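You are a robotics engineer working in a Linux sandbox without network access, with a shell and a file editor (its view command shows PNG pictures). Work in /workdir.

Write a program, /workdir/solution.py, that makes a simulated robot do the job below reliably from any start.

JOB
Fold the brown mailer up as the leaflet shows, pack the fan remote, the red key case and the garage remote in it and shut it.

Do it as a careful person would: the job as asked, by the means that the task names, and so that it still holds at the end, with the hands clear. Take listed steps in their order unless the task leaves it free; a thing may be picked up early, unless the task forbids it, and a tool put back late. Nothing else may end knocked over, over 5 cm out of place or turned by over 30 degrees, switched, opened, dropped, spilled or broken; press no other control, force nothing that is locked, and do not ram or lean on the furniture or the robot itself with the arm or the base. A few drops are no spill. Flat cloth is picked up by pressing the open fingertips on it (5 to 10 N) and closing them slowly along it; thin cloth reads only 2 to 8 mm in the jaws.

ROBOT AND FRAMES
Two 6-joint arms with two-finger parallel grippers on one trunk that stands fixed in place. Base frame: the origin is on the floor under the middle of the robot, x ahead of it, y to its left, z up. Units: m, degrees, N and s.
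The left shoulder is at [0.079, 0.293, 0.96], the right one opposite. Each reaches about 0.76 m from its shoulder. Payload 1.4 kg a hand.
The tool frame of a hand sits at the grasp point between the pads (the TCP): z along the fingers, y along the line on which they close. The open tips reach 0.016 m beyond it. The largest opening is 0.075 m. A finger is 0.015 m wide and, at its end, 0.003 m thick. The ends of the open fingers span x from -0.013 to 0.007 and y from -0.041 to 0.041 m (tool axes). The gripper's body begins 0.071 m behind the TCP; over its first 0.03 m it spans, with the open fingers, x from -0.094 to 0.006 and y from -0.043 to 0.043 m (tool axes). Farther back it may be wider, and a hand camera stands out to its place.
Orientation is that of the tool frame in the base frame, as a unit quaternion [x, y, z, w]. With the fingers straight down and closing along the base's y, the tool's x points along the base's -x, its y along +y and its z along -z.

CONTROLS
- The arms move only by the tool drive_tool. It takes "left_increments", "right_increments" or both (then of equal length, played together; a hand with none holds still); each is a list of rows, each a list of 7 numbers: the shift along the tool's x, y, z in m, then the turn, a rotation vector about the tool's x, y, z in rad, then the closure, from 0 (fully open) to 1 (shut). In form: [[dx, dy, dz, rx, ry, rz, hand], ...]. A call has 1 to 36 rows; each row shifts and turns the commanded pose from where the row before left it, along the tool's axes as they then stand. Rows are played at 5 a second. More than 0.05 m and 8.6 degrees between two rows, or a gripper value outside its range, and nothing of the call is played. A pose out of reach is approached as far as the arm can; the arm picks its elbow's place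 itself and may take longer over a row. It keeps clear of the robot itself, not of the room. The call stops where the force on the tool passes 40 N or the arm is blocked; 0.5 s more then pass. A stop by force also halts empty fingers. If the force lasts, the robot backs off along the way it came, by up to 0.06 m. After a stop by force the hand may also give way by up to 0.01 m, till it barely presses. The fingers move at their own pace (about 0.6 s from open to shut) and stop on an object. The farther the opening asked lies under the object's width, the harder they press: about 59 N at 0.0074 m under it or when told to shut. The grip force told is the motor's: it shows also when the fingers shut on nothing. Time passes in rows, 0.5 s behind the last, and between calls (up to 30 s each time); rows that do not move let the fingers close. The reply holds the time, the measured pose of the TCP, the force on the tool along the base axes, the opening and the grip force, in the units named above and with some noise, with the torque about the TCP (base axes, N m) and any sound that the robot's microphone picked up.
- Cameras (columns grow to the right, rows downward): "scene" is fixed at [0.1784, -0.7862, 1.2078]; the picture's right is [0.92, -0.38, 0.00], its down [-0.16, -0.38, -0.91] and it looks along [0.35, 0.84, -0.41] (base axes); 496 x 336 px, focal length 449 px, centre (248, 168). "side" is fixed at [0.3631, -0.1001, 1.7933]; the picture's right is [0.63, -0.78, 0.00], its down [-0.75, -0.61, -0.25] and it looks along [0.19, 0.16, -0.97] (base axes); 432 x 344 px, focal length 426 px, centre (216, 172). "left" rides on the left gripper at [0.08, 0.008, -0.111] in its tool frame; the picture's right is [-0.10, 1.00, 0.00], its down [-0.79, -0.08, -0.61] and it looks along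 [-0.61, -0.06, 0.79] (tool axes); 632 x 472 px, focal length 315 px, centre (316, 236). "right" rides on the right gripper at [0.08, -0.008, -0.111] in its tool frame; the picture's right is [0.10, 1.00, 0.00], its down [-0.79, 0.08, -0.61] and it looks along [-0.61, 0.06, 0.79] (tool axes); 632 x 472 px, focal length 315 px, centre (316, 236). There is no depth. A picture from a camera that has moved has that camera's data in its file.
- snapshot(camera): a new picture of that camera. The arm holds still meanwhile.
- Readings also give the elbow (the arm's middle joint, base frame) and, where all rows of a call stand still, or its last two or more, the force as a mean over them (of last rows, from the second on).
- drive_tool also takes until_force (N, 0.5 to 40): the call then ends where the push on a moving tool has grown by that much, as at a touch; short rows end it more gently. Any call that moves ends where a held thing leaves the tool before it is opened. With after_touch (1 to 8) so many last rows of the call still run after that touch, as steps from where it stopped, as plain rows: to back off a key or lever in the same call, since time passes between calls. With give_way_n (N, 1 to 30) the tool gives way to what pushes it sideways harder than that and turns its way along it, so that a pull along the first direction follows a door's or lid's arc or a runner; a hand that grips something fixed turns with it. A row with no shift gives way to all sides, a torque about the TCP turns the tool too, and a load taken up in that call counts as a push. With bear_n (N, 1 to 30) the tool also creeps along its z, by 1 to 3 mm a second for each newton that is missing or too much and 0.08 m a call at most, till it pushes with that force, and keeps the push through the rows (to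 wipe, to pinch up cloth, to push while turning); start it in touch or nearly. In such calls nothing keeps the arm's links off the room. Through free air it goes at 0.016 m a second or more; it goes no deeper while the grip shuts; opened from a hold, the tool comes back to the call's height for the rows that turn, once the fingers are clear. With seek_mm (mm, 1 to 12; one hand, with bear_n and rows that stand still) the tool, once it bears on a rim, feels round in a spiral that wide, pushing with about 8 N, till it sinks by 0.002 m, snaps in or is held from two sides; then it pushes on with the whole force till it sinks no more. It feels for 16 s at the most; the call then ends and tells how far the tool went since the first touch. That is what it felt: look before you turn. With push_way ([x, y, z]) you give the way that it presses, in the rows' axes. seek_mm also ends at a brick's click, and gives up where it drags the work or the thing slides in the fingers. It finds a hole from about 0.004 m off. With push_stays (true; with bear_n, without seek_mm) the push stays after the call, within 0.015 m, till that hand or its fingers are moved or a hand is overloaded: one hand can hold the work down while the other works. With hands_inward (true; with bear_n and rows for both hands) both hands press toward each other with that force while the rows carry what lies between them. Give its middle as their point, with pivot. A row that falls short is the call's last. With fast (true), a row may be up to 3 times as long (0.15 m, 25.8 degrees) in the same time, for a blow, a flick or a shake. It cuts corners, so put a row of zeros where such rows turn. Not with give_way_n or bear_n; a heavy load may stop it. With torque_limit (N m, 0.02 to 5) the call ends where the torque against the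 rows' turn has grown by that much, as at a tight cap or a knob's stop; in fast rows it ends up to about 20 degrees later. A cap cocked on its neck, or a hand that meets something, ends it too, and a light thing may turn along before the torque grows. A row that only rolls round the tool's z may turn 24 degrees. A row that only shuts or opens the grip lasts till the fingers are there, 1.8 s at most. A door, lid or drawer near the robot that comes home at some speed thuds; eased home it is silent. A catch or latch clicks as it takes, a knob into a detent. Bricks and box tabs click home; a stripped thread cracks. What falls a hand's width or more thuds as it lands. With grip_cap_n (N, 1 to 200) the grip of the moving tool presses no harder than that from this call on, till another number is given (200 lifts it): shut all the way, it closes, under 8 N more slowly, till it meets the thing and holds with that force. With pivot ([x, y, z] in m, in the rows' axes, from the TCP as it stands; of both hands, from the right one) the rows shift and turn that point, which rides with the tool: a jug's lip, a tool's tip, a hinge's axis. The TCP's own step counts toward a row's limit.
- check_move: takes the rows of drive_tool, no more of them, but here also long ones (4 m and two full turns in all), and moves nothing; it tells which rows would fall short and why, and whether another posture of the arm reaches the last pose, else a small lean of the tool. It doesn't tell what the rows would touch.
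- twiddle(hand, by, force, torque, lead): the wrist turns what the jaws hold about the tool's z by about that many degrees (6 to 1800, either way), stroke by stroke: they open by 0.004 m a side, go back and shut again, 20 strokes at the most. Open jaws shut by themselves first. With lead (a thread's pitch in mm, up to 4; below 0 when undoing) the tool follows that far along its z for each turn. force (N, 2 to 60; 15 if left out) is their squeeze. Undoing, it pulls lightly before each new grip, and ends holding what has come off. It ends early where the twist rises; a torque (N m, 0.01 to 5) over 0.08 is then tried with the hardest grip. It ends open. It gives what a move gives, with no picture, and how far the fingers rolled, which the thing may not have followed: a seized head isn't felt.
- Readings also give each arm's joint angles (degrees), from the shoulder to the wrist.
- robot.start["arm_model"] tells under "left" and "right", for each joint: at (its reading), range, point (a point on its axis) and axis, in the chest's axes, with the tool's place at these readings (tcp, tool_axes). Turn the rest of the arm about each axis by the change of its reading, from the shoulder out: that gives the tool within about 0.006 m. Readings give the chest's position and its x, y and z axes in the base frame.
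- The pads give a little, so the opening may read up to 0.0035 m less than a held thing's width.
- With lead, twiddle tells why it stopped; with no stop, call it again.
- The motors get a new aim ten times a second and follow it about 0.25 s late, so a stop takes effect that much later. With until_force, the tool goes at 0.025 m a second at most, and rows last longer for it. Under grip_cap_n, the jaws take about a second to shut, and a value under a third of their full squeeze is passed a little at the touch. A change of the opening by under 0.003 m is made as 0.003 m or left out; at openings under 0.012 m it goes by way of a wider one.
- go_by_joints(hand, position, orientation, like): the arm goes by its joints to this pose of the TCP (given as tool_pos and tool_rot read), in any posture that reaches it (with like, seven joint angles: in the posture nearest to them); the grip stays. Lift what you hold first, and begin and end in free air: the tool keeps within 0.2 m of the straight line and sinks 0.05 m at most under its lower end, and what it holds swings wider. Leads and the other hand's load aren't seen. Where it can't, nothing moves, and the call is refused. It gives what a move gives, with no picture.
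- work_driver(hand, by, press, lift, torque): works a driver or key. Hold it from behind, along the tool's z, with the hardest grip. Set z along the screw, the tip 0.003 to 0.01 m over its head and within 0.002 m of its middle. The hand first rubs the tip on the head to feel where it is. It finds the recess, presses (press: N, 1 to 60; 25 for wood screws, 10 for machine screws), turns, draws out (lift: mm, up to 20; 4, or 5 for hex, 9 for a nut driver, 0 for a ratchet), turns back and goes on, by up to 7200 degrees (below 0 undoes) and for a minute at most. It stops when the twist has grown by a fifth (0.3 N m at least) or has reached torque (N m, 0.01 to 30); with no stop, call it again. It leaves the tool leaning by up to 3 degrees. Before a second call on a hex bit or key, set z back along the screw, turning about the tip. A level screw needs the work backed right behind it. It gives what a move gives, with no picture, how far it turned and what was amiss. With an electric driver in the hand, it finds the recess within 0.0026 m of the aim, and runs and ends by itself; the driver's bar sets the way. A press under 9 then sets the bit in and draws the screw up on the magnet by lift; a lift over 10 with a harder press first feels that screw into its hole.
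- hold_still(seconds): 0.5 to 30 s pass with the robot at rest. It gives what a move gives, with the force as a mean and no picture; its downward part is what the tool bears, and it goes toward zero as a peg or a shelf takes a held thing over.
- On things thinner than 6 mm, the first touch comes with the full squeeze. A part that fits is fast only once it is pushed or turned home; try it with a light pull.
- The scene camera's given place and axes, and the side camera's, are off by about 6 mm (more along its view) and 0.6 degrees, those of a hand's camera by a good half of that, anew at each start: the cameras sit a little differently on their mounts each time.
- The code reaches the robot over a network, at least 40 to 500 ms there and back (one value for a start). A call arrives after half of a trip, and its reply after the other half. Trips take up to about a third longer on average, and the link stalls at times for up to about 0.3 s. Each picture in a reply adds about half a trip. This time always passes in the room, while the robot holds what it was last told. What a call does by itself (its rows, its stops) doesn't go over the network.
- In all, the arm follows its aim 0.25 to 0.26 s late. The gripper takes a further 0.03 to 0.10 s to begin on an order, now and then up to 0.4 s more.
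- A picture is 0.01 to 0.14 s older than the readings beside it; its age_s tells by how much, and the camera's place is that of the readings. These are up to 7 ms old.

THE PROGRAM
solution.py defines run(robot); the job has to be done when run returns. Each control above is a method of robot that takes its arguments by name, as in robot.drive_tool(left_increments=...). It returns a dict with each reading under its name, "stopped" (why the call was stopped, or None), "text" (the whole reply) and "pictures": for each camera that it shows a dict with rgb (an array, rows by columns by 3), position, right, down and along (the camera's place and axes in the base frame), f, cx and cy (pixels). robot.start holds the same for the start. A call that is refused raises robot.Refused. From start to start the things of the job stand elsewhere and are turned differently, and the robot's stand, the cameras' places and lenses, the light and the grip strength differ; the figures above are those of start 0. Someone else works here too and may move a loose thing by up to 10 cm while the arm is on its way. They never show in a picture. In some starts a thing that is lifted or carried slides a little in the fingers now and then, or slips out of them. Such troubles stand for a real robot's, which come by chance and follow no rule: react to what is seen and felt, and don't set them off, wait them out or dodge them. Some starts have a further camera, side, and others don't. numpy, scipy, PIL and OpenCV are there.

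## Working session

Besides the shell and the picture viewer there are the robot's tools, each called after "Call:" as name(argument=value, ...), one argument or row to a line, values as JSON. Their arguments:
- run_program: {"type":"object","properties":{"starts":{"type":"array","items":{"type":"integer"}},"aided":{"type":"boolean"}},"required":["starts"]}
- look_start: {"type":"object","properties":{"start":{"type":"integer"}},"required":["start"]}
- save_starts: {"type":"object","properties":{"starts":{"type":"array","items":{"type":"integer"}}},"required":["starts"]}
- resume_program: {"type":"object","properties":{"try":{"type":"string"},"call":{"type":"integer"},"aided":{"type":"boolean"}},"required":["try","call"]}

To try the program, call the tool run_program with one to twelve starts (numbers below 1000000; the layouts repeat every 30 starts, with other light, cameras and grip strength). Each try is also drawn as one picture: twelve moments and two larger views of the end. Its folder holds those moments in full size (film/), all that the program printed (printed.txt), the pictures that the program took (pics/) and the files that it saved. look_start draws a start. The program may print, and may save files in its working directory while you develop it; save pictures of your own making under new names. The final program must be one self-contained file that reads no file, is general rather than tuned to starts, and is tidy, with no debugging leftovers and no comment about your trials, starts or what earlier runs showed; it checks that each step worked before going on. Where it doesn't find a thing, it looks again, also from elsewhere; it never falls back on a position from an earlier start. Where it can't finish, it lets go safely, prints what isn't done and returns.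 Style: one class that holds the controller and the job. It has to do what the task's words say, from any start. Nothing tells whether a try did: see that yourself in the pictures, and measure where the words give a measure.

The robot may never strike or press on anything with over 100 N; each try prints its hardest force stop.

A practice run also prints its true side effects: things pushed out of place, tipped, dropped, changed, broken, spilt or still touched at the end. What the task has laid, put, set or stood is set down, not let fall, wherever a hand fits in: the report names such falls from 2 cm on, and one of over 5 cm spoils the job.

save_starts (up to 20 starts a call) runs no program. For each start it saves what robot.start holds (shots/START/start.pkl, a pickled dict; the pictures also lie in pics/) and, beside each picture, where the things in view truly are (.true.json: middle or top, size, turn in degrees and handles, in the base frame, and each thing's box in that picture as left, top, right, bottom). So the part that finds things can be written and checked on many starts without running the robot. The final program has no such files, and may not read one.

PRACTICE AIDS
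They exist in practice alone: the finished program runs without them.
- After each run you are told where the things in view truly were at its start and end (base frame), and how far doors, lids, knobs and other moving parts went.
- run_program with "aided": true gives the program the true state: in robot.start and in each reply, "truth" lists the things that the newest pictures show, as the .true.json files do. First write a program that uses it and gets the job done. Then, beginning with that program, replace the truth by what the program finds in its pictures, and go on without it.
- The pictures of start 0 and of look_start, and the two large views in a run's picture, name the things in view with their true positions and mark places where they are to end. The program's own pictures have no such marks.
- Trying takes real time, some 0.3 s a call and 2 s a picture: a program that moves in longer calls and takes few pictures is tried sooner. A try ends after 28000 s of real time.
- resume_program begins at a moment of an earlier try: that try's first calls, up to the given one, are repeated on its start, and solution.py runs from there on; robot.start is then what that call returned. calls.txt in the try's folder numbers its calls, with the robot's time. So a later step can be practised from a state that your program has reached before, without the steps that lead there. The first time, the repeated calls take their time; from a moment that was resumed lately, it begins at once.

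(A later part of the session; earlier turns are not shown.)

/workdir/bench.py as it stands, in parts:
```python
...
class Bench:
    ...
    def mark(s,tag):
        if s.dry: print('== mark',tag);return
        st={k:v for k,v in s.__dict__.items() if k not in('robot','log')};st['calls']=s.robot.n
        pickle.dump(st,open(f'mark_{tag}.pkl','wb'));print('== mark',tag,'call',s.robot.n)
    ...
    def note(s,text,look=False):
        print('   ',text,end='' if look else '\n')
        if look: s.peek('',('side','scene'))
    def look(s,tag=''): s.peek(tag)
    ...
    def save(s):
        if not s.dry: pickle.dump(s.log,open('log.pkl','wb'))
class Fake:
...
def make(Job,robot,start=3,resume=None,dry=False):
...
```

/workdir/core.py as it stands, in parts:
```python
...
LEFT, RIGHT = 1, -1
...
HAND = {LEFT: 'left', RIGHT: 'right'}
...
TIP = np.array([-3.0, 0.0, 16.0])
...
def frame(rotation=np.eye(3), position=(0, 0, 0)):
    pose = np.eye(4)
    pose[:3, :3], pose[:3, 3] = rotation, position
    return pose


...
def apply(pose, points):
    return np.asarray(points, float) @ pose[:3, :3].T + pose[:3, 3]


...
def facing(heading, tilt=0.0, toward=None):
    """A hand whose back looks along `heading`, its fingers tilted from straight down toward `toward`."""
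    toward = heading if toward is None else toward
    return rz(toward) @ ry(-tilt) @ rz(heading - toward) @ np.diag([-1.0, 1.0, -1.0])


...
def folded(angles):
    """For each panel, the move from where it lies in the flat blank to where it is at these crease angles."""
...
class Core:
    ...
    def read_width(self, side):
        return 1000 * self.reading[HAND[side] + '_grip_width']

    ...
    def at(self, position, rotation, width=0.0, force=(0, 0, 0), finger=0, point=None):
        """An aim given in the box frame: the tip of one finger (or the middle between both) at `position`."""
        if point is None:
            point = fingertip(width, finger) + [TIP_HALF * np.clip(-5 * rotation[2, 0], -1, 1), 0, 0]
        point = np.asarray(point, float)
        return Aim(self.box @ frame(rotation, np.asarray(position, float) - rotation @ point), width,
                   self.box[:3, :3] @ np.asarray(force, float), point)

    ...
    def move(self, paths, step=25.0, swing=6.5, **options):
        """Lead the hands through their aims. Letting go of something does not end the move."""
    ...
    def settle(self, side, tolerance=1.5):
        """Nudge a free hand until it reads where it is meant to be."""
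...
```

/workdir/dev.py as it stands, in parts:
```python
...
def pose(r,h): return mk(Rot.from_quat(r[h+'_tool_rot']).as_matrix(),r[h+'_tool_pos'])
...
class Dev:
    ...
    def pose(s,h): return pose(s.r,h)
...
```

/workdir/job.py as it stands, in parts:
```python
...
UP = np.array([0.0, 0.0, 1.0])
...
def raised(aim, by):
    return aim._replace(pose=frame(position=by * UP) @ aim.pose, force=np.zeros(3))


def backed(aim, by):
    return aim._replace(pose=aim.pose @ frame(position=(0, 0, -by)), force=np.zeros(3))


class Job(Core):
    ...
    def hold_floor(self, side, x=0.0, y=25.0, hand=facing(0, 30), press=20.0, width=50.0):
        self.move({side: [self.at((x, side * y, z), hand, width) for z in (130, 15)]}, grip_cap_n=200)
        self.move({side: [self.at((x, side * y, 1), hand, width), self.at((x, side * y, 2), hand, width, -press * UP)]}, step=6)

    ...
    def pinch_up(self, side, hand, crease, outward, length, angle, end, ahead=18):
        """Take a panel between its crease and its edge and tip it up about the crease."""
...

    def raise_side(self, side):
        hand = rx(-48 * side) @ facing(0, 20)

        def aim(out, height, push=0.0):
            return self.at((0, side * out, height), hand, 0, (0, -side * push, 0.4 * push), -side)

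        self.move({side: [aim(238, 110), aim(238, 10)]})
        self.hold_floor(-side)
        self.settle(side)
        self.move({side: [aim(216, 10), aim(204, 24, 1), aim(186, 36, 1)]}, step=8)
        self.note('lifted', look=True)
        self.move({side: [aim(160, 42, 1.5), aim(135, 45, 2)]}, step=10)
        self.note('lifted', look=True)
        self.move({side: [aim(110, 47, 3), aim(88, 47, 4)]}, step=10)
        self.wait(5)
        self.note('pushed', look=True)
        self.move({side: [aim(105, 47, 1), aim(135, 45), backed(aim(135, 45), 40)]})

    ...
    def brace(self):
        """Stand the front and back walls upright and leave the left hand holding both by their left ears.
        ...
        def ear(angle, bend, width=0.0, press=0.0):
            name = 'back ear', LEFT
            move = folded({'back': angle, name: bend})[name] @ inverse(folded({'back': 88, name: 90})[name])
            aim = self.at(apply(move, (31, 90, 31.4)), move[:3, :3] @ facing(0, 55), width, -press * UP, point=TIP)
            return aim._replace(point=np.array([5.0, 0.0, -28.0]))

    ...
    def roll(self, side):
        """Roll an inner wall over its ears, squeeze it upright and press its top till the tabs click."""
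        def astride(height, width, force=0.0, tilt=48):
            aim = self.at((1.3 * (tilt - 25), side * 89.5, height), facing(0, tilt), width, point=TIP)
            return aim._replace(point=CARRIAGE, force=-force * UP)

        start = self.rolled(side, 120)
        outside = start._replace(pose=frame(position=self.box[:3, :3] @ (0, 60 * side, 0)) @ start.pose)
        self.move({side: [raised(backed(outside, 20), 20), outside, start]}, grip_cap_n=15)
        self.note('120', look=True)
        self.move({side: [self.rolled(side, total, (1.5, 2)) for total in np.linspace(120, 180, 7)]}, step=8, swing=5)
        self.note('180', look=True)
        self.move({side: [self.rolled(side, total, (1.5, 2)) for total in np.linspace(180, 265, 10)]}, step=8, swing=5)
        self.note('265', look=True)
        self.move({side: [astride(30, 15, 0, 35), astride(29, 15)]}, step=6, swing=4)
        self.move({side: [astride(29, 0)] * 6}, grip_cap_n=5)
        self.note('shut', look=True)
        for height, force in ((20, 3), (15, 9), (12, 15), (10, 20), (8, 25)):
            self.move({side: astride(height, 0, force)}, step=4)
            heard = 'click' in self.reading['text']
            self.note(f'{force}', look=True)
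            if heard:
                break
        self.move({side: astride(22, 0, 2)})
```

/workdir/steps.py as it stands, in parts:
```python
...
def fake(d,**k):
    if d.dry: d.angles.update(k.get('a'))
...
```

View /workdir/v/a.png

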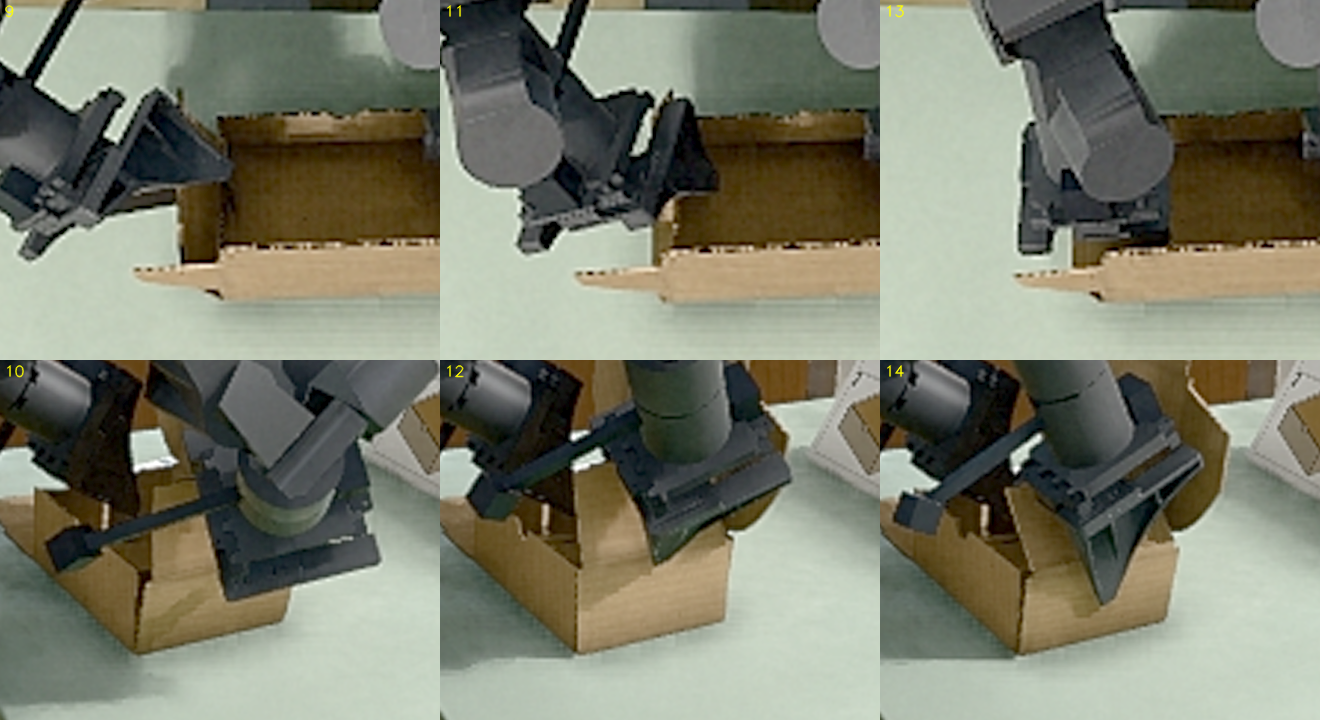

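```bash
cd /workdir && python3 - <<'E'
s=open('job.py').read()
s=s.replace("""        outside = start._replace(pose=frame(position=self.box[:3, :3] @ (0, 60 * side, 0)) @ start.pose)
        self.move({side: [raised(backed(outside, 20), 20), outside, start]}, grip_cap_n=15)
""","""        face = apply(folded(self.angles)['inner', side], (0, side * 205, -16))
        outside = self.at(face, start.pose[:3, :3].T.dot(self.box[:3, :3]).T, start.width, finger=-side)
        self.move({side: [raised(backed(outside, 30), 20), outside]}, grip_cap_n=15)
        self.move({side: start}, step=12)
""")
s=s.replace("apply(move, (31, 90, 31.4))","apply(move, (34, 90, 35.5))")
open('job.py','w').write(s)
E
cat > solution.py <<'E'
import sys; sys.path.insert(0,'/workdir')
from steps import *
def run(robot,dry=False):
    d=make(Job,robot,3,resume=(60,'braced'),dry=dry)
    try: job(d)
    finally: d.save()
def job(d):
    d.roll(-1);d.look('rolled');d.mark('rolled-1')
if __name__=='__main__': run(Fake(),True)
E
python3 solution.py | grep -E "WARN|Err|mark|line" | cut -c1-200 | head -3
```

```text
  WARN 216 touch l LFE 2 fing-1; touch l LBE -1 fing-1
  WARN 217 touch l LFE 2 fing-1; touch l LBE -1 fing-1; touch r RI -1 fing-1; touch r RT -1 fing-1; touch r RO 3 fing-1
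  WARN 218 touch l LFE 2 fing-1; touch l LBE -1 fing-1; touch r RO -0 fing-1; touch r RT -1 fing-1; touch r RI -1 fing-1
```

Call:
resume_program(
  try="060_start3",
  call=215,
  aided=true,
)

```text
start 3: the program ran to its end; ended at 486 s after 31 calls; force stops 2, the hardest at 45 N; side effects: parcel left back ear is still touched; parcel right side is still touched; parcel right inner is still touched; parcel left front ear is still touched; parcel right roll is still touched; picture: runs/061_start3/film.png
truly, at the start (base frame, m): brown mailer middle [0.422, -0.046, 0.741], turned -88.0 degrees; fan remote middle [0.529, 0.18, 0.748], turned -78.0 degrees; brown mailer inside top [0.426, -0.046, 0.743], turned -88.0 degrees; red key case middle [0.342, -0.4, 0.748], turned 69.0 degrees; garage remote middle [0.316, 0.246, 0.748], turned 164.0 degrees; brown mailer right front ear middle [0.337, -0.165, 0.741], turned to -0.0 degrees (shut 90.0, open 0.0); brown mailer front wall middle [0.332, -0.049, 0.741], turned to 0.0 degrees (shut 90.0, open 0.0); brown mailer left front ear middle [0.328, 0.067, 0.741], turned to -0.0 degrees (shut 90.0, open 0.0); brown mailer right outer wall middle [0.427, -0.171, 0.741], turned to -0.0 degrees (shut 90.0, open 0.0); brown mailer right wall top middle [0.428, -0.206, 0.741], turned to 0.0 degrees (shut 90.0, open 0.0); brown mailer left wall top middle [0.416, 0.114, 0.741], turned to 0.0 degrees (shut 90.0, open 0.0); brown mailer left outer wall middle [0.417, 0.079, 0.741], turned to -0.0 degrees (shut 90.0, open 0.0); brown mailer left inner wall middle [0.415, 0.148, 0.741], turned to 0.0 degrees (shut 90.0, open 0.0); brown mailer right inner wall middle [0.429, -0.24, 0.741],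 turned to 0.0 degrees (shut 90.0, open 0.0); brown mailer right back ear middle [0.515, -0.159, 0.741], turned to 0.0 degrees (shut 90.0, open 0.0); brown mailer back wall middle [0.513, -0.042, 0.741], turned to -0.0 degrees (shut 90.0, open 0.0)
truly, at the end (base frame, m): brown mailer middle [0.431, -0.018, 0.742], turned -80.0 degrees; fan remote middle [0.529, 0.18, 0.748], turned -78.0 degrees; brown mailer inside top [0.435, -0.018, 0.744], turned -80.0 degrees; red key case middle [0.342, -0.4, 0.748], turned 69.0 degrees; garage remote middle [0.316, 0.246, 0.748], turned 164.0 degrees; brown mailer right outer wall middle [0.446, -0.11, 0.774], turned to 90.4 degrees (shut 90.0, open 0.0); brown mailer right inner wall middle [0.445, -0.104, 0.777], turned to 118.4 degrees (shut 90.0, open 0.0); brown mailer left back ear middle [0.452, 0.077, 0.776], turned to 88.4 degrees (shut 90.0, open 0.0); brown mailer right back ear middle [0.482, -0.101, 0.776], turned to 90.0 degrees (shut 90.0, open 0.0); brown mailer right front ear middle [0.414, -0.113, 0.771], turned to 89.9 degrees (shut 90.0, open 0.0); brown mailer right wall top middle [0.445, -0.107, 0.807], turned to 61.2 degrees (shut 90.0, open 0.0); brown mailer left outer wall middle [0.41, 0.105, 0.742], turned to 0.2 degrees (shut 90.0, open 0.0); brown mailer left front ear middle [0.384, 0.06, 0.772], turned to 101.1 degrees (shut 90.0, open 0.0); brown mailer left wall top middle [0.404, 0.139, 0.743], turned to -0.0 degrees (shut 90.0, open 0.0); brown mailer back wall middle [0.493, -0.008, 0.774], turned to 82.1 degrees (shut 90.0, open 0.0); brown mailer left lid wing middle [0.486, 0.098, 0.863], turned to -0.0 degrees (shut 90.0, open 0.0)
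truly, parts that move: brown mailer right front ear turns from 90 (shut) to 0 (open) degrees: -0 at the start, -0 to 96.7 on the way, 89.9 at the end; brown mailer front wall turns from 90 (shut) to 0 (open) degrees: 0 at the start, 0 to 92.4 on the way, 91.5 at the end; brown mailer left front ear turns from 90 (shut) to 0 (open) degrees: -0 at the start, -0 to 102.9 on the way, 101.1 at the end; brown mailer right outer wall turns from 90 (shut) to 0 (open) degrees: -0 at the start, -0 to 90.6 on the way, 90.4 at the end; brown mailer right wall top turns from 90 (shut) to 0 (open) degrees: 0 at the start, 0 to 61.4 on the way, 61.2 at the end; brown mailer left wall top turns from 90 (shut) to 0 (open) degrees: 0 at the start, 0 to 0 on the way, -0 at the end; brown mailer left outer wall turns from 90 (shut) to 0 (open) degrees: -0 at the start, -0 to 0.2 on the way, 0.2 at the end; brown mailer left inner wall turns from 90 (shut) to 0 (open) degrees: 0 at the start, 0 to 0 on the way, -0 at the end
    120  [1]  t 459.1 BW84 LFE103 LBE90 RFE97 RBE92 RO90 RT4 RI24 RW1 | ([0.414, -0.032, 0.742], 2.0, 0)
    180  [3]  t 463.2 BW84 LFE103 LBE90 RFE97 RBE92 RO91 RT43 RI48 RW1 | ([0.414, -0.032, 0.741], 3.0, 0)
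    265  [5]  t 467.0 BW83 LFE103 LBE90 RFE92 RBE90 RO90 RT47 RI121 | ([0.414, -0.032, 0.741], 3.0, 0)
    shut  [7]  t 472.2 BW83 LFE103 LBE90 RFE90 RBE90 RO90 RT57 RI121 | ([0.416, -0.031, 0.741], 4.0, 0)
    3  [9]  t 474.4 BW83 LFE103 LBE90 RFE90 RBE90 RO90 RT60 RI120 | ([0.417, -0.03, 0.741], 5.0, 0)
    9  [11]  t 476.4 BW83 LFE102 LBE90 RFE90 RBE90 RO90 RT60 RI119 | ([0.419, -0.029, 0.741], 6.0, 0)
    15  [13]  t 478.4 BW82 LFE102 LBE89 RFE90 RBE90 RO90 RT61 RI119 | ([0.42, -0.028, 0.741], 7.0, 0)
  STOP 239 stopped in row 2 (right hand): the force on the tool passed its limit at 42 N (the readings are from after the stop); the commanded pose is now the measured one
    20  [15]  t 480.5 BW82 LFE102 LBE89 RFE90 RBE90 RO90 RT61 RI119 | ([0.424, -0.025, 0.743], 7.0, 1)
  STOP 242 stopped in row 9 (right hand): the force on the tool passed its limit at 45 N (the readings are from after the stop); the commanded pose is now the measured one
    25  [17]  t 483.7 BW82 LFE102 LBE89 RFE90 RBE90 RO90 RT61 RI118 | ([0.425, -0.024, 0.742], 8.0, 0)
  [18] rolled t 485.6 BW82 LFE101 LBE88 RFE90 RBE90 RO90 RT61 RI118 | ([0.431, -0.018, 0.742], 10.0, 1)
== mark rolled-1 call 246
```

```bash
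cd /workdir
python3 - <<'E'
s=open('job.py').read()
s=s.replace("""        for height, force in ((20, 3), (15, 9), (12, 15), (10, 20), (8, 25)):
            self.move({side: astride(height, 0, force)}, step=4)""","""        for height, force in ((24, 4), (22, 10), (21, 16), (20, 22), (20, 27)):
            self.move({side: astride(height, 0, force)}, step=4)""")
s=s.replace("""        self.move({side: astride(22, 0, 2)})
""","""        self.move({side: astride(20, 0, 8)}, grip_cap_n=20)
        return heard

    def unbrace(self):
        aim = self.aim[LEFT]
        opened = raised(aim, 1)._replace(width=24)
        self.move({LEFT: [raised(aim, 0), opened, opened, raised(backed(opened, 20), 15), raised(backed(opened, 40), 70)]}, step=12)
""")
s=s.replace("def raise_side(self, side):","def raise_side(self, side, hold=True):").replace("""        self.hold_floor(-side)
        self.settle(side)""","""        if hold:
            self.hold_floor(-side)
        self.settle(side)""")
open('job.py','w').write(s)
s=open('steps.py').read()
s+='''def left(d):
    s=1
    d.unbrace();d.look('unbraced')
    for i in range(3):
        a=d.angles['inner',s]+d.angles['top',s]
        if a>=14: break
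        d.pinch_up(s,facing(0,20),(-6,s*163.2),(0,s),60,a,37);fake(d,a={('inner',s):22});d.look('rel')
    d.raise_side(s,False);fake(d,a={('outer',s):58,('inner',s):22});d.look('side');d.mark('side1')
    return d.angles['outer',s]>35
'''
open('steps.py','w').write(s)
E
cat > solution.py <<'E'
import sys; sys.path.insert(0,'/workdir')
from steps import *
def run(robot,dry=False):
    d=make(Job,robot,3,resume=(58,'side-1'),dry=dry)
    try: job(d)
    finally: d.save()
def job(d):
    if not brace(d): return
    ok=d.roll(-1);fake(d,a={('outer',-1):90,('top',-1):90,('inner',-1):90});d.look('rolled');d.mark('rolled-1')
    if not(ok or d.dry) or not left(d): return
    d.roll(1);d.look('rolled');d.mark('rolled1')
if __name__=='__main__': run(Fake(),True)
E
python3 solution.py | grep -E "WARN|Err|mark|line" | sed -E 's/touch r [A-Z]+ -?[0-9] [a-z+1-]+;? ?//g' | cut -c1-200 | sed -n '/mark rolled-1/,$p'
```

```text
== mark rolled-1
  WARN 216 touch l LBE -1 fing-1; 
  WARN 217 
  WARN 218 
  WARN 219 
  WARN 220 
  WARN 221 
  WARN 222 touch l LW 2 plate; touch l LID 3 plate
  WARN 224 touch l LID 3 plate; touch l LBE -1 fing-1; touch l LW 2 plate; touch l LO -0 fing-1
  WARN 225 touch l LID 3 plate; touch l LBE -1 fing-1; touch l LO -0 fing-1; touch l LW 2 plate; 
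  WARN 226 touch l LFE -1 fing-1; touch l LBE -1 fing-1; HANDS 13 ('w2', 'plate')
  WARN 227 
  WARN 228 touch l LI 0 fing+1
  WARN 229 
  WARN 230 
  WARN 232 
== mark side1
  WARN 233 
  WARN 234 touch l LI -1 fing+1; touch l LT -1 fing+1; touch l LO 3 fing+1
  WARN 235 touch l LO -0 fing+1; touch l LT -1 fing+1; touch l LI -1 fing+1; 
  WARN 236 touch l LI -1 fing+1; touch l LFE -1 fing-1
  WARN 237 touch l LFE -1 fing-1; touch l LI -0 plate
  WARN 238 touch l LBE -1 fing-1; touch l LI -0 plate; 
  WARN 239 touch l LBE -1 fing-1; touch l LI -1 plate; 
  WARN 240 touch l LBE -1 fing-1; touch l LI -1 plate; 
  WARN 241 touch l LBE -1 fing-1; touch l LI -1 plate; 
  WARN 242 touch l LBE -1 fing-1; touch l LI -1 plate; 
  WARN 243 touch l LBE -1 fing-1; touch l LI -1 plate; 
  WARN 244 touch l LBE -1 fing-1; touch l LI -1 plate; 
== mark rolled1
```

```bash
cd /workdir && sed -i 's/d.pinch_up(s,facing(0,20),(-6,s\*163.2),(0,s),60,a,37)/d.pinch_up(s,facing(0,23),(-12,s*163.2),(0,s),60,a,37)/' steps.py && python3 solution.py | grep -E "Err|line|HANDS|UNREACH" | cut -c1-200
```

```text
  WARN 226 touch l LFE 0 fing-1; touch r RFE 2 fing-1; touch r RBE -1 fing-1; touch r RO 1 fing-1; touch r RT -0 fing-1; touch r RI 2 fing-1; HANDS 10 ('w2', 'plate'); touch l FW 1 fing-1
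```

Call:
resume_program(
  try="058_start3",
  call=194,
  aided=true,
)

```text
start 3: the program ran to its end; ended at 485 s after 51 calls; force stops 0; side effects: parcel left back ear is still touched; parcel right side is still touched; parcel right inner is still touched; parcel left front ear is still touched; parcel right roll is still touched; picture: runs/062_start3/film.png
truly, at the start (base frame, m): brown mailer middle [0.422, -0.046, 0.741], turned -88.0 degrees; fan remote middle [0.529, 0.18, 0.748], turned -78.0 degrees; brown mailer inside top [0.426, -0.046, 0.743], turned -88.0 degrees; red key case middle [0.342, -0.4, 0.748], turned 69.0 degrees; garage remote middle [0.316, 0.246, 0.748], turned 164.0 degrees; brown mailer right front ear middle [0.337, -0.165, 0.741], turned to -0.0 degrees (shut 90.0, open 0.0); brown mailer front wall middle [0.332, -0.049, 0.741], turned to 0.0 degrees (shut 90.0, open 0.0); brown mailer left front ear middle [0.328, 0.067, 0.741], turned to -0.0 degrees (shut 90.0, open 0.0); brown mailer right outer wall middle [0.427, -0.171, 0.741], turned to -0.0 degrees (shut 90.0, open 0.0); brown mailer right wall top middle [0.428, -0.206, 0.741], turned to 0.0 degrees (shut 90.0, open 0.0); brown mailer left wall top middle [0.416, 0.114, 0.741], turned to 0.0 degrees (shut 90.0, open 0.0); brown mailer left outer wall middle [0.417, 0.079, 0.741], turned to -0.0 degrees (shut 90.0, open 0.0); brown mailer left inner wall middle [0.415, 0.148, 0.741], turned to 0.0 degrees (shut 90.0, open 0.0); brown mailer right inner wall middle [0.429, -0.24, 0.741], turned to 0.0 degrees (shut 90.0, open 0.0); brown mailer right back ear middle [0.515, -0.159, 0.741], turned to 0.0 degrees (shut 90.0, open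 0.0); brown mailer back wall middle [0.513, -0.042, 0.741], turned to -0.0 degrees (shut 90.0, open 0.0)
truly, at the end (base frame, m): brown mailer middle [0.434, -0.034, 0.741], turned -79.0 degrees; fan remote middle [0.529, 0.18, 0.748], turned -78.0 degrees; brown mailer inside top [0.438, -0.033, 0.743], turned -79.0 degrees; red key case middle [0.342, -0.4, 0.748], turned 69.0 degrees; garage remote middle [0.316, 0.246, 0.748], turned 164.0 degrees; brown mailer right inner wall middle [0.449, -0.112, 0.775], turned to 82.8 degrees (shut 90.0, open 0.0); brown mailer right outer wall middle [0.452, -0.126, 0.773], turned to 89.0 degrees (shut 90.0, open 0.0); brown mailer left back ear middle [0.45, 0.064, 0.773], turned to 83.1 degrees (shut 90.0, open 0.0); brown mailer right back ear middle [0.484, -0.116, 0.773], turned to 89.4 degrees (shut 90.0, open 0.0); brown mailer right wall top middle [0.451, -0.123, 0.805], turned to 84.0 degrees (shut 90.0, open 0.0); brown mailer right front ear middle [0.417, -0.129, 0.774], turned to 89.4 degrees (shut 90.0, open 0.0); brown mailer left outer wall middle [0.41, 0.089, 0.742], turned to 0.0 degrees (shut 90.0, open 0.0); brown mailer left front ear middle [0.382, 0.046, 0.774], turned to 93.2 degrees (shut 90.0, open 0.0); brown mailer left wall top middle [0.404, 0.123, 0.742], turned to -0.0 degrees (shut 90.0, open 0.0); brown mailer left lid wing middle [0.476, 0.082, 0.863], turned to -0.0 degrees (shut 90.0, open 0.0); brown mailer back wall middle [0.493, -0.022, 0.773], turned to 88.1 degrees (shut 90.0, open 0.0)
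truly, parts that move: brown mailer right front ear turns from 90 (shut) to 0 (open) degrees: -0 at the start, -0 to 96.7 on the way, 89.4 at the end; brown mailer front wall turns from 90 (shut) to 0 (open) degrees: 0 at the start, 0 to 90.7 on the way, 85.1 at the end; brown mailer left front ear turns from 90 (shut) to 0 (open) degrees: -0 at the start, -0 to 101.7 on the way, 93.2 at the end; brown mailer right outer wall turns from 90 (shut) to 0 (open) degrees: -0 at the start, -0 to 90.4 on the way, 89 at the end; brown mailer right wall top turns from 90 (shut) to 0 (open) degrees: 0 at the start, 0 to 96 on the way, 84 at the end; brown mailer left wall top turns from 90 (shut) to 0 (open) degrees: 0 at the start, 0 to 0 on the way, -0 at the end; brown mailer left outer wall turns from 90 (shut) to 0 (open) degrees: -0 at the start, -0 to -0 on the way, 0 at the end; brown mailer left inner wall turns from 90 (shut) to 0 (open) degrees: 0 at the start, 0 to 0 on the way, -0 at the end
    grips 2.2 2.2  [1]  t 432.2 FW49 BW46 LFE101 LBE91 RFE97 RO58 RT1 | ([0.417, -0.034, 0.742], 1.0, 0)
    front  [3]  t 437.1 FW91 BW46 LFE101 LBE90 RFE97 RO58 RT1 RI19 | ([0.416, -0.036, 0.742], 1.0, 0)
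    back  [5]  t 441.7 FW91 BW88 LFE101 LBE90 RFE97 RBE92 RO58 RT1 | ([0.416, -0.036, 0.741], 1.0, 0)
    pressed  [7]  t 444.3 FW91 BW90 LFE101 LBE90 RFE97 RBE92 RO58 RT1 | ([0.416, -0.036, 0.741], 1.0, 0)
    l tip [-10.6  91.8  49.4] err [-3.   1.8 -3.6] [0.7 0.2 0. ] F [-0.3  0.6 15.7] w 2.2 29.0
  [8] free t 452.8 FW85 BW90 LFE102 LBE90 RT1 RI19 | ([0.416, -0.036, 0.741], 1.0, 0)
== mark braced call 214
    120  [10]  t 457.1 LFE102 LBE90 RFE97 RBE92 RO90 RT4 RI24 RW1 | ([0.416, -0.036, 0.742], 1.0, 0)
    180  [12]  t 461.2 LFE102 LBE90 RFE97 RBE92 RO90 RT44 RI47 RW1 | ([0.416, -0.036, 0.741], 1.0, 0)
    265  [14]  t 465.0 BW90 LFE102 LBE90 RFE90 RBE90 RO89 RT95 RI67 | ([0.416, -0.036, 0.741], 1.0, 0)
    shut  [16]  t 470.5 BW89 LFE99 LBE88 RFE90 RBE90 RO89 RT88 RI77 | ([0.424, -0.034, 0.741], 5.0, 0)
    4  [18]  t 473.4 FW85 LFE94 LBE84 RFE89 RBE90 RO89 RT86 RI79 | ([0.433, -0.034, 0.741], 10.0, 0)
    10  [20]  t 475.9 BW88 LFE94 LBE83 RFE89 RBE89 RO89 RT84 RI82 | ([0.434, -0.034, 0.741], 11.0, 0)
    16  [22]  t 477.9 BW88 LFE93 LBE83 RFE89 RBE89 RO89 RT85 RI82 | ([0.434, -0.034, 0.741], 11.0, 0)
    22  [24]  t 479.9 BW88 LFE93 LBE83 RFE89 RBE89 RO89 RT85 RI82 | ([0.434, -0.034, 0.741], 11.0, 0)
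    27  [26]  t 481.9 BW88 LFE93 LBE83 RFE89 RBE89 RO89 RT85 RI82 | ([0.434, -0.034, 0.741], 11.0, 0)
  [27] rolled t 484.9 BW88 LFE93 LBE83 RFE89 RBE89 RO89 RT84 RI83 | ([0.434, -0.034, 0.741], 11.0, 0)
== mark rolled-1 call 245
```

```bash
cd /workdir
python3 - <<'E'
s=open('job.py').read()
s=s.replace("apply(move, (34, 90, 35.5))","apply(move, (33, 90, 34))")
a=s.index("        self.move({side: [astride(30, 15, 0, 35)");b=s.index("    def unbrace")
s=s[:a]+'''        upright = self.at((0, side * 89.7, 22), facing(0, 25), 0, point=TIP)
        heard = False
        for squeeze in (15, 25, 35, 50):
            self.move({side: [upright] * 6}, grip_cap_n=squeeze)
            heard = 'click' in self.reading['text']
            self.note(f'squeeze {squeeze} {self.read_width(side):.1f} {self.reading[HAND[side]+"_grasp_force"]}', look=True)
            if heard:
                break
        return heard

'''+s[b:]
open('job.py','w').write(s)
E
cat > solution.py <<'E'
import sys; sys.path.insert(0,'/workdir')
from steps import *
def run(robot,dry=False):
    d=make(Job,robot,3,resume=(62,'braced'),dry=dry)
    try: job(d)
    finally: d.save()
def job(d):
    ok=d.roll(-1);fake(d,a={('outer',-1):90,('top',-1):90,('inner',-1):90});d.look('rolled');d.mark('rolled-1')
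    if not(ok or d.dry): return
    d.move({-1:d.aim[-1]._replace(force=-8*UP)})
    if not left(d): return
    d.roll(1);d.look('rolled');d.mark('rolled1')
if __name__=='__main__': run(Fake(),True)
E
python3 solution.py | grep -E "Err|line|HANDS|UNREACH" | sed -E 's/touch . [A-Z]+ -?[0-9] [a-z+1-]+;? ?//g'| cut -c1-200
```

```text
  WARN 234 HANDS -8 ('w2', 'w2')
  WARN 235 HANDS 14 ('w2', 'w2'); 
```

```bash
cd /workdir; ls; cat core.py
```

```text
__pycache__
bench.py
chk.py
col.py
core.py
crop.py
dev.py
dev2.py
fit0.py
fit1.py
fit2.py
fit3.py
fitcol.py
job.py
job_old1.py
kin.py
log.pkl
mont.py
old
pics
plot.py
pm.py
prim.py
reach.py
runs
s1.py
shots
solution.py
start0
steps.py
t1.py
v
zoom.py
"""Fold a roll-end mailer, pack three things in it and shut it.

Lengths are in millimetres and angles in degrees unless a name says otherwise.
The box frame has its origin under the middle of the mailer's floor, x toward
the lid, y to the left and z up. A side is +1 (left) or -1 (right); it names
both a hand and a half of the mailer.
"""
import re
from collections import namedtuple

import cv2
import numpy as np
from scipy.ndimage import map_coordinates
from scipy.spatial.transform import Rotation

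LEFT, RIGHT = 1, -1
SIDES = (LEFT, RIGHT)
HAND = {LEFT: 'left', RIGHT: 'right'}
TABLE = 740.0
CARD = 3.0
OPEN = 75.0
TIP = np.array([-3.0, 0.0, 16.0])
TIP_HALF = 5.5
JOINTS = [0, 1, 3, 4, 5, 6]
FRICTION = np.radians([0.3, 0.7, 0.6, 0.35, 0.38, 0.38])
STIFFNESS = np.array([80e3, 80e3, 80e3, 10e3, 10e3, 10e3])

# A hand's aim: tool pose, jaw opening, the force it exerts and where (tool axes).
Aim = namedtuple('Aim', 'pose width force point')


def turn(axis, degrees):
    x, y, z = axis
    c, s = np.cos(np.radians(degrees)), np.sin(np.radians(degrees))
    k = 1 - c
    return np.array([[c + x * x * k, x * y * k - z * s, x * z * k + y * s],
                     [y * x * k + z * s, c + y * y * k, y * z * k - x * s],
                     [z * x * k - y * s, z * y * k + x * s, c + z * z * k]])


def rx(degrees):
    return turn((1, 0, 0), degrees)


def ry(degrees):
    return turn((0, 1, 0), degrees)


def rz(degrees):
    return turn((0, 0, 1), degrees)


def frame(rotation=np.eye(3), position=(0, 0, 0)):
    pose = np.eye(4)
    pose[:3, :3], pose[:3, 3] = rotation, position
    return pose


def inverse(pose):
    return frame(pose[:3, :3].T, -pose[:3, :3].T @ pose[:3, 3])


def apply(pose, points):
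    return np.asarray(points, float) @ pose[:3, :3].T + pose[:3, 3]


def rotvec(rotation):
    return Rotation.from_matrix(rotation).as_rotvec()


def spin(vector):
    return Rotation.from_rotvec(vector).as_matrix()


def apart(a, b):
    return np.linalg.norm(a[:3, 3] - b[:3, 3]), np.degrees(np.linalg.norm(rotvec(a[:3, :3].T @ b[:3, :3])))


def facing(heading, tilt=0.0, toward=None):
    """A hand whose back looks along `heading`, its fingers tilted from straight down toward `toward`."""
    toward = heading if toward is None else toward
    return rz(toward) @ ry(-tilt) @ rz(heading - toward) @ np.diag([-1.0, 1.0, -1.0])


def fingertip(width, finger):
    return TIP + [0, finger * (width / 2 + 1.5), 0]


def between(a, b, t):
    """The aim part way from a to b; the working point goes in a straight line."""
    rotation = a.pose[:3, :3] @ spin(t * rotvec(a.pose[:3, :3].T @ b.pose[:3, :3]))
    point = a.point + t * (b.point - a.point)
    start, end = apply(a.pose, a.point), apply(b.pose, b.point)
    return Aim(frame(rotation, start + t * (end - start) - rotation @ point),
               a.width + t * (b.width - a.width), a.force + t * (b.force - a.force), point)


def cut_pattern():
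    """Each panel of the flat blank: (parent, point on its crease, crease axis, outline)."""
    def whole(half):
        return half + [(x, -y) for x, y in half[::-1] if y]

    panels = {
        'floor': (None, None, None, whole([(-59, 93.2), (59, 93.2)])),
        'front': ('floor', (-59, 0), (0, 1, 0), whole([(-112.5, 0), (-115.3, 6.7), (-122, 9.5), (-122, 90), (-59, 90)])),
        'back': ('floor', (59, 0), (0, -1, 0), whole([(59, 90), (122, 90)])),
        'lid': ('back', (122, 0), (0, -1, 0), whole([(122, 82), (236.5, 82)])),
        'flap': ('lid', (236.5, 0), (0, -1, 0), whole([(236.5, 76.5), (273, 76.5), (283, 74), (290.5, 67), (293.3, 57)])),
    }
    ear = [(63, 90), (63, 143.5), (105, 143.5), (118.5, 119), (120, 90)]
    tab = [(41, 223.3), (40, 227.3), (22, 227.3), (21, 223.3)]
    halves = {
        'front ear': ('front', 90, [(-x, y) for x, y in ear]),
        'back ear': ('back', 90, ear),
        'outer': ('floor', 93.2, [(-60.5, 93.2), (-60.5, 156.3), (60.5, 156.3), (60.5, 93.2)]),
        'top': ('outer', 156.3, [(-56.5, 156.3), (-56, 163.2), (56, 163.2), (56.5, 156.3)]),
        'inner': ('top', 163.2, [(56, 163.2), (53.5, 223.3)] + tab + [(-x, y) for x, y in tab[::-1]]
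                  + [(-53.5, 223.3), (-56, 163.2)]),
        'wing': ('lid', 82, [(125, 82), (129.5, 95), (141, 110), (156, 124), (172.5, 135), (211, 135), (230, 82)]),
    }
    for side in SIDES:
        for name, (parent, crease, outline) in halves.items():
            panels[name, side] = ((parent, side) if parent in halves else parent, (0, side * crease), (side, 0, 0),
                                  [(x, side * y) for x, y in outline])
    return panels


PANELS = cut_pattern()


def folded(angles):
    """For each panel, the move from where it lies in the flat blank to where it is at these crease angles."""
    poses = {'floor': np.eye(4)}
    for name, (parent, point, axis, _) in PANELS.items():
        if parent is not None:
            rotation, point = turn(axis, angles.get(name, 0.0)), np.array([*point, CARD / 2])
            poses[name] = poses[parent] @ frame(rotation, point - rotation @ point)
    return poses


class Unfinished(Exception):
    pass


class Core:
    def __init__(self, robot):
        self.robot, self.reading = robot, robot.start
        self.chain = {side: self.read_chain(robot.start, side) for side in SIDES}
        self.offset = {side: np.zeros(6) for side in SIDES}
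        self.mount = {side: np.eye(4) for side in SIDES}
        self.box = np.eye(4)
        self.angles = {name: 0.0 for name in PANELS if name != 'floor'}
        self.command, self.joints, self.lead, self.aim = {}, {}, {}, {}
        for side in SIDES:
            self.take_over(side)

    # ---- the arms -------------------------------------------------------------------------------

    @staticmethod
    def read_chain(start, side):
        model, chest = start['arm_model'][HAND[side]], np.array(start['chest position'])
        axes = np.array(model['axis'])[JOINTS]
        return dict(at=np.radians(model['at'])[JOINTS], range=np.radians(model['range'])[JOINTS],
                    points=1000 * (np.array(model['point'])[JOINTS] + chest),
                    axes=axes / np.linalg.norm(axes, axis=1)[:, None],
                    tool=frame(Rotation.from_matrix(np.array(model['tool_axes']).T).as_matrix(),
                               1000 * (np.array(model['tcp']) + chest)))

    def forward(self, side, joints):
        """The tool pose and the joints' points and axes of the arm as it is drawn."""
        chain, rotation, shift, points, axes = self.chain[side], np.eye(3), np.zeros(3), [], []
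        for point, axis, angle in zip(chain['points'], chain['axes'], np.degrees(joints - chain['at'])):
            points.append(rotation @ point + shift)
            axes.append(rotation @ axis)
            step = turn(axis, angle)
            shift, rotation = shift + rotation @ (point - step @ point), rotation @ step
        return frame(rotation, shift) @ chain['tool'], np.array(points), np.array(axes)

    def solve(self, side, pose, joints):
        """Joint angles near `joints` for a tool pose, and by how much they miss it."""
        limits = self.chain[side]['range']
        for _ in range(40):
            tool, points, axes = self.forward(side, joints)
            miss = np.r_[pose[:3, 3] - tool[:3, 3], 200 * rotvec(pose[:3, :3] @ tool[:3, :3].T)]
            if np.linalg.norm(miss) < 0.02:
                break
            jacobian = np.r_[np.cross(axes, tool[:3, 3] - points).T, 200 * axes.T]
            step = jacobian.T @ np.linalg.solve(jacobian @ jacobian.T + 10 * np.eye(6), miss)
            joints = np.clip(joints + step * min(1, 0.4 / np.abs(step).max()), *limits.T)
        return joints, np.linalg.norm(miss)

    def read_pose(self, side):
        return frame(Rotation.from_quat(self.reading[HAND[side] + '_tool_rot']).as_matrix(),
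                     1000 * np.array(self.reading[HAND[side] + '_tool_pos']))

    def read_joints(self, side):
        rough = np.radians(self.reading[HAND[side] + '_joint angles'])[JOINTS]
        return self.solve(side, self.read_pose(side), rough)[0]

    def read_width(self, side):
        return 1000 * self.reading[HAND[side] + '_grip_width']

    def true_pose(self, side, joints=None):
        """Where the tool really is when the joints read so."""
        joints = self.read_joints(side) if joints is None else joints
        return self.mount[side] @ self.forward(side, joints + self.offset[side])[0]

    def joints_for(self, side, pose, near):
        joints, miss = self.solve(side, inverse(self.mount[side]) @ pose, near + self.offset[side])
        return joints - self.offset[side], miss

    def take_over(self, side):
        """Go on from where the hand stands."""
        self.command[side], self.joints[side], self.lead[side] = self.read_pose(side), self.read_joints(side), np.zeros(6)
        self.aim[side] = Aim(self.true_pose(side), min(OPEN, self.read_width(side)), np.zeros(3), TIP)

    def at(self, position, rotation, width=0.0, force=(0, 0, 0), finger=0, point=None):
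        """An aim given in the box frame: the tip of one finger (or the middle between both) at `position`."""
        if point is None:
            point = fingertip(width, finger) + [TIP_HALF * np.clip(-5 * rotation[2, 0], -1, 1), 0, 0]
        point = np.asarray(point, float)
        return Aim(self.box @ frame(rotation, np.asarray(position, float) - rotation @ point), width,
                   self.box[:3, :3] @ np.asarray(force, float), point)

    def where(self, side, point=None):
        """The hand's working point in the box frame."""
        return apply(inverse(self.box) @ self.true_pose(side), self.aim[side].point if point is None else point)

    def sample(self, paths, step, swing):
        """Cut the hands' lists of aims into equally many short steps."""
        steps = {side: [self.aim[side]] for side in paths}
        for index in range(max(map(len, paths.values()))):
            legs = {side: (steps[side][-1], path[min(index, len(path) - 1)]) for side, path in paths.items()}
            count = 1
            for a, b in legs.values():
                distance, angle = apart(a.pose, b.pose)
                count = max(count, int(np.ceil(max(distance / step, angle / swing, np.linalg.norm(a.force - b.force) / 3))))
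            for side, leg in legs.items():
                steps[side] += [between(*leg, (i + 1) / count) for i in range(count)]
        return {side: path[1:] for side, path in steps.items()}

    def rows_to(self, side, joints, width, count=1):
        """The rows that bring the commanded pose to these joint angles."""
        goal = self.forward(side, joints)[0]
        start, rows = Aim(self.command[side], 0, 0, np.zeros(3)), []
        for i in range(count):
            pose = between(start, start._replace(pose=goal), (i + 1) / count).pose
            change = inverse(self.command[side]) @ pose
            rows.append([float(v) for v in (*change[:3, 3] / 1000, *rotvec(change[:3, :3]), np.clip(1 - width / OPEN, 0, 1))])
            self.command[side] = pose
        return rows

    def move(self, paths, step=25.0, swing=6.5, **options):
        """Lead the hands through their aims. Letting go of something does not end the move."""
        steps = self.sample({side: path if isinstance(path, list) else [path] for side, path in paths.items()}, step, swing)
        for _ in range(6):
            rows, owners = self.plan(steps)
            played = self.drive(rows, **options)
            if played == len(owners):
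                return True
            if 'left the tool' not in (self.reading['stopped'] or ''):
                break
            steps = {side: aims[owners[played]:] for side, aims in steps.items()}
        return False

    def plan(self, steps):
        """Rows for these aims that make up for the joints' friction and give, and each row's aim."""
        rows, owners = {side: [] for side in steps}, []
        for index, aims in enumerate(zip(*steps.values())):
            goals = {}
            for side, aim in zip(steps, aims):
                joints, miss = self.joints_for(side, aim.pose, self.joints[side])
                self.note_miss(side, joints, miss)
                self.lead[side] = np.clip(self.lead[side] + 6 * (joints - self.joints[side]), -FRICTION, FRICTION)
                self.joints[side], self.aim[side] = joints, aim
                tool, points, axes = self.forward(side, joints + self.offset[side])
                torque = np.cross(axes, apply(tool, aim.point) - points) @ aim.force
                goals[side] = joints + self.lead[side] + torque / STIFFNESS
            self.note_step()
            gaps = [apart(self.command[side], self.forward(side, goal)[0]) for side, goal in goals.items()]
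            count = int(max(max(distance / 49, angle / 8.5) for distance, angle in gaps)) + 1
            for side, goal in goals.items():
                rows[side] += self.rows_to(side, goal, self.aim[side].width, count)
            owners += [index] * count
        return rows, owners

    def note_miss(self, side, joints, miss):
        pass

    def note_step(self):
        pass

    def drive(self, rows, **options):
        """Play rows and tell how many of them went through."""
        total = max(map(len, rows.values()))
        for first in range(0, total, 36):
            self.reading = self.robot.drive_tool(
                **{HAND[side] + '_increments': part[first:first + 36] for side, part in rows.items()}, **options)
            if self.reading['stopped'] or any('out of reach' in key for key in self.reading):
                for side in rows:
                    self.take_over(side)
                row = re.search(r'row (\d+)', self.reading['stopped'] or '')
                return min(total - 1, first + int(row.group(1)) - 1) if row else first
        return total

    def settle(self, side, tolerance=1.5):
        """Nudge a free hand until it reads where it is meant to be."""
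        for _ in range(3):
            if apart(self.true_pose(side), self.aim[side].pose)[0] < tolerance:
                return
            error = self.joints[side] - self.read_joints(side)
            lead = self.lead[side] + error
            lead = np.where(np.sign(error) * lead > FRICTION, lead, FRICTION * np.sign(error))
            self.lead[side] = np.where(np.abs(error) > np.radians(0.1), lead, self.lead[side])
            self.drive({side: self.rows_to(side, self.joints[side] + self.lead[side], self.aim[side].width, 2)})

    def lag(self, side, way):
        """How far the working point stays behind its aim along `way` (box frame), and the force that this takes up."""
        aim, way = self.aim[side], self.box[:3, :3] @ way
        tool, points, axes = self.forward(side, self.joints[side] + self.offset[side])
        levers = np.cross(axes, apply(tool, aim.point) - points) @ way
        behind = (apply(aim.pose, aim.point) - apply(self.true_pose(side), aim.point)) @ way
        return behind, behind / np.sum(levers ** 2 / STIFFNESS)
```

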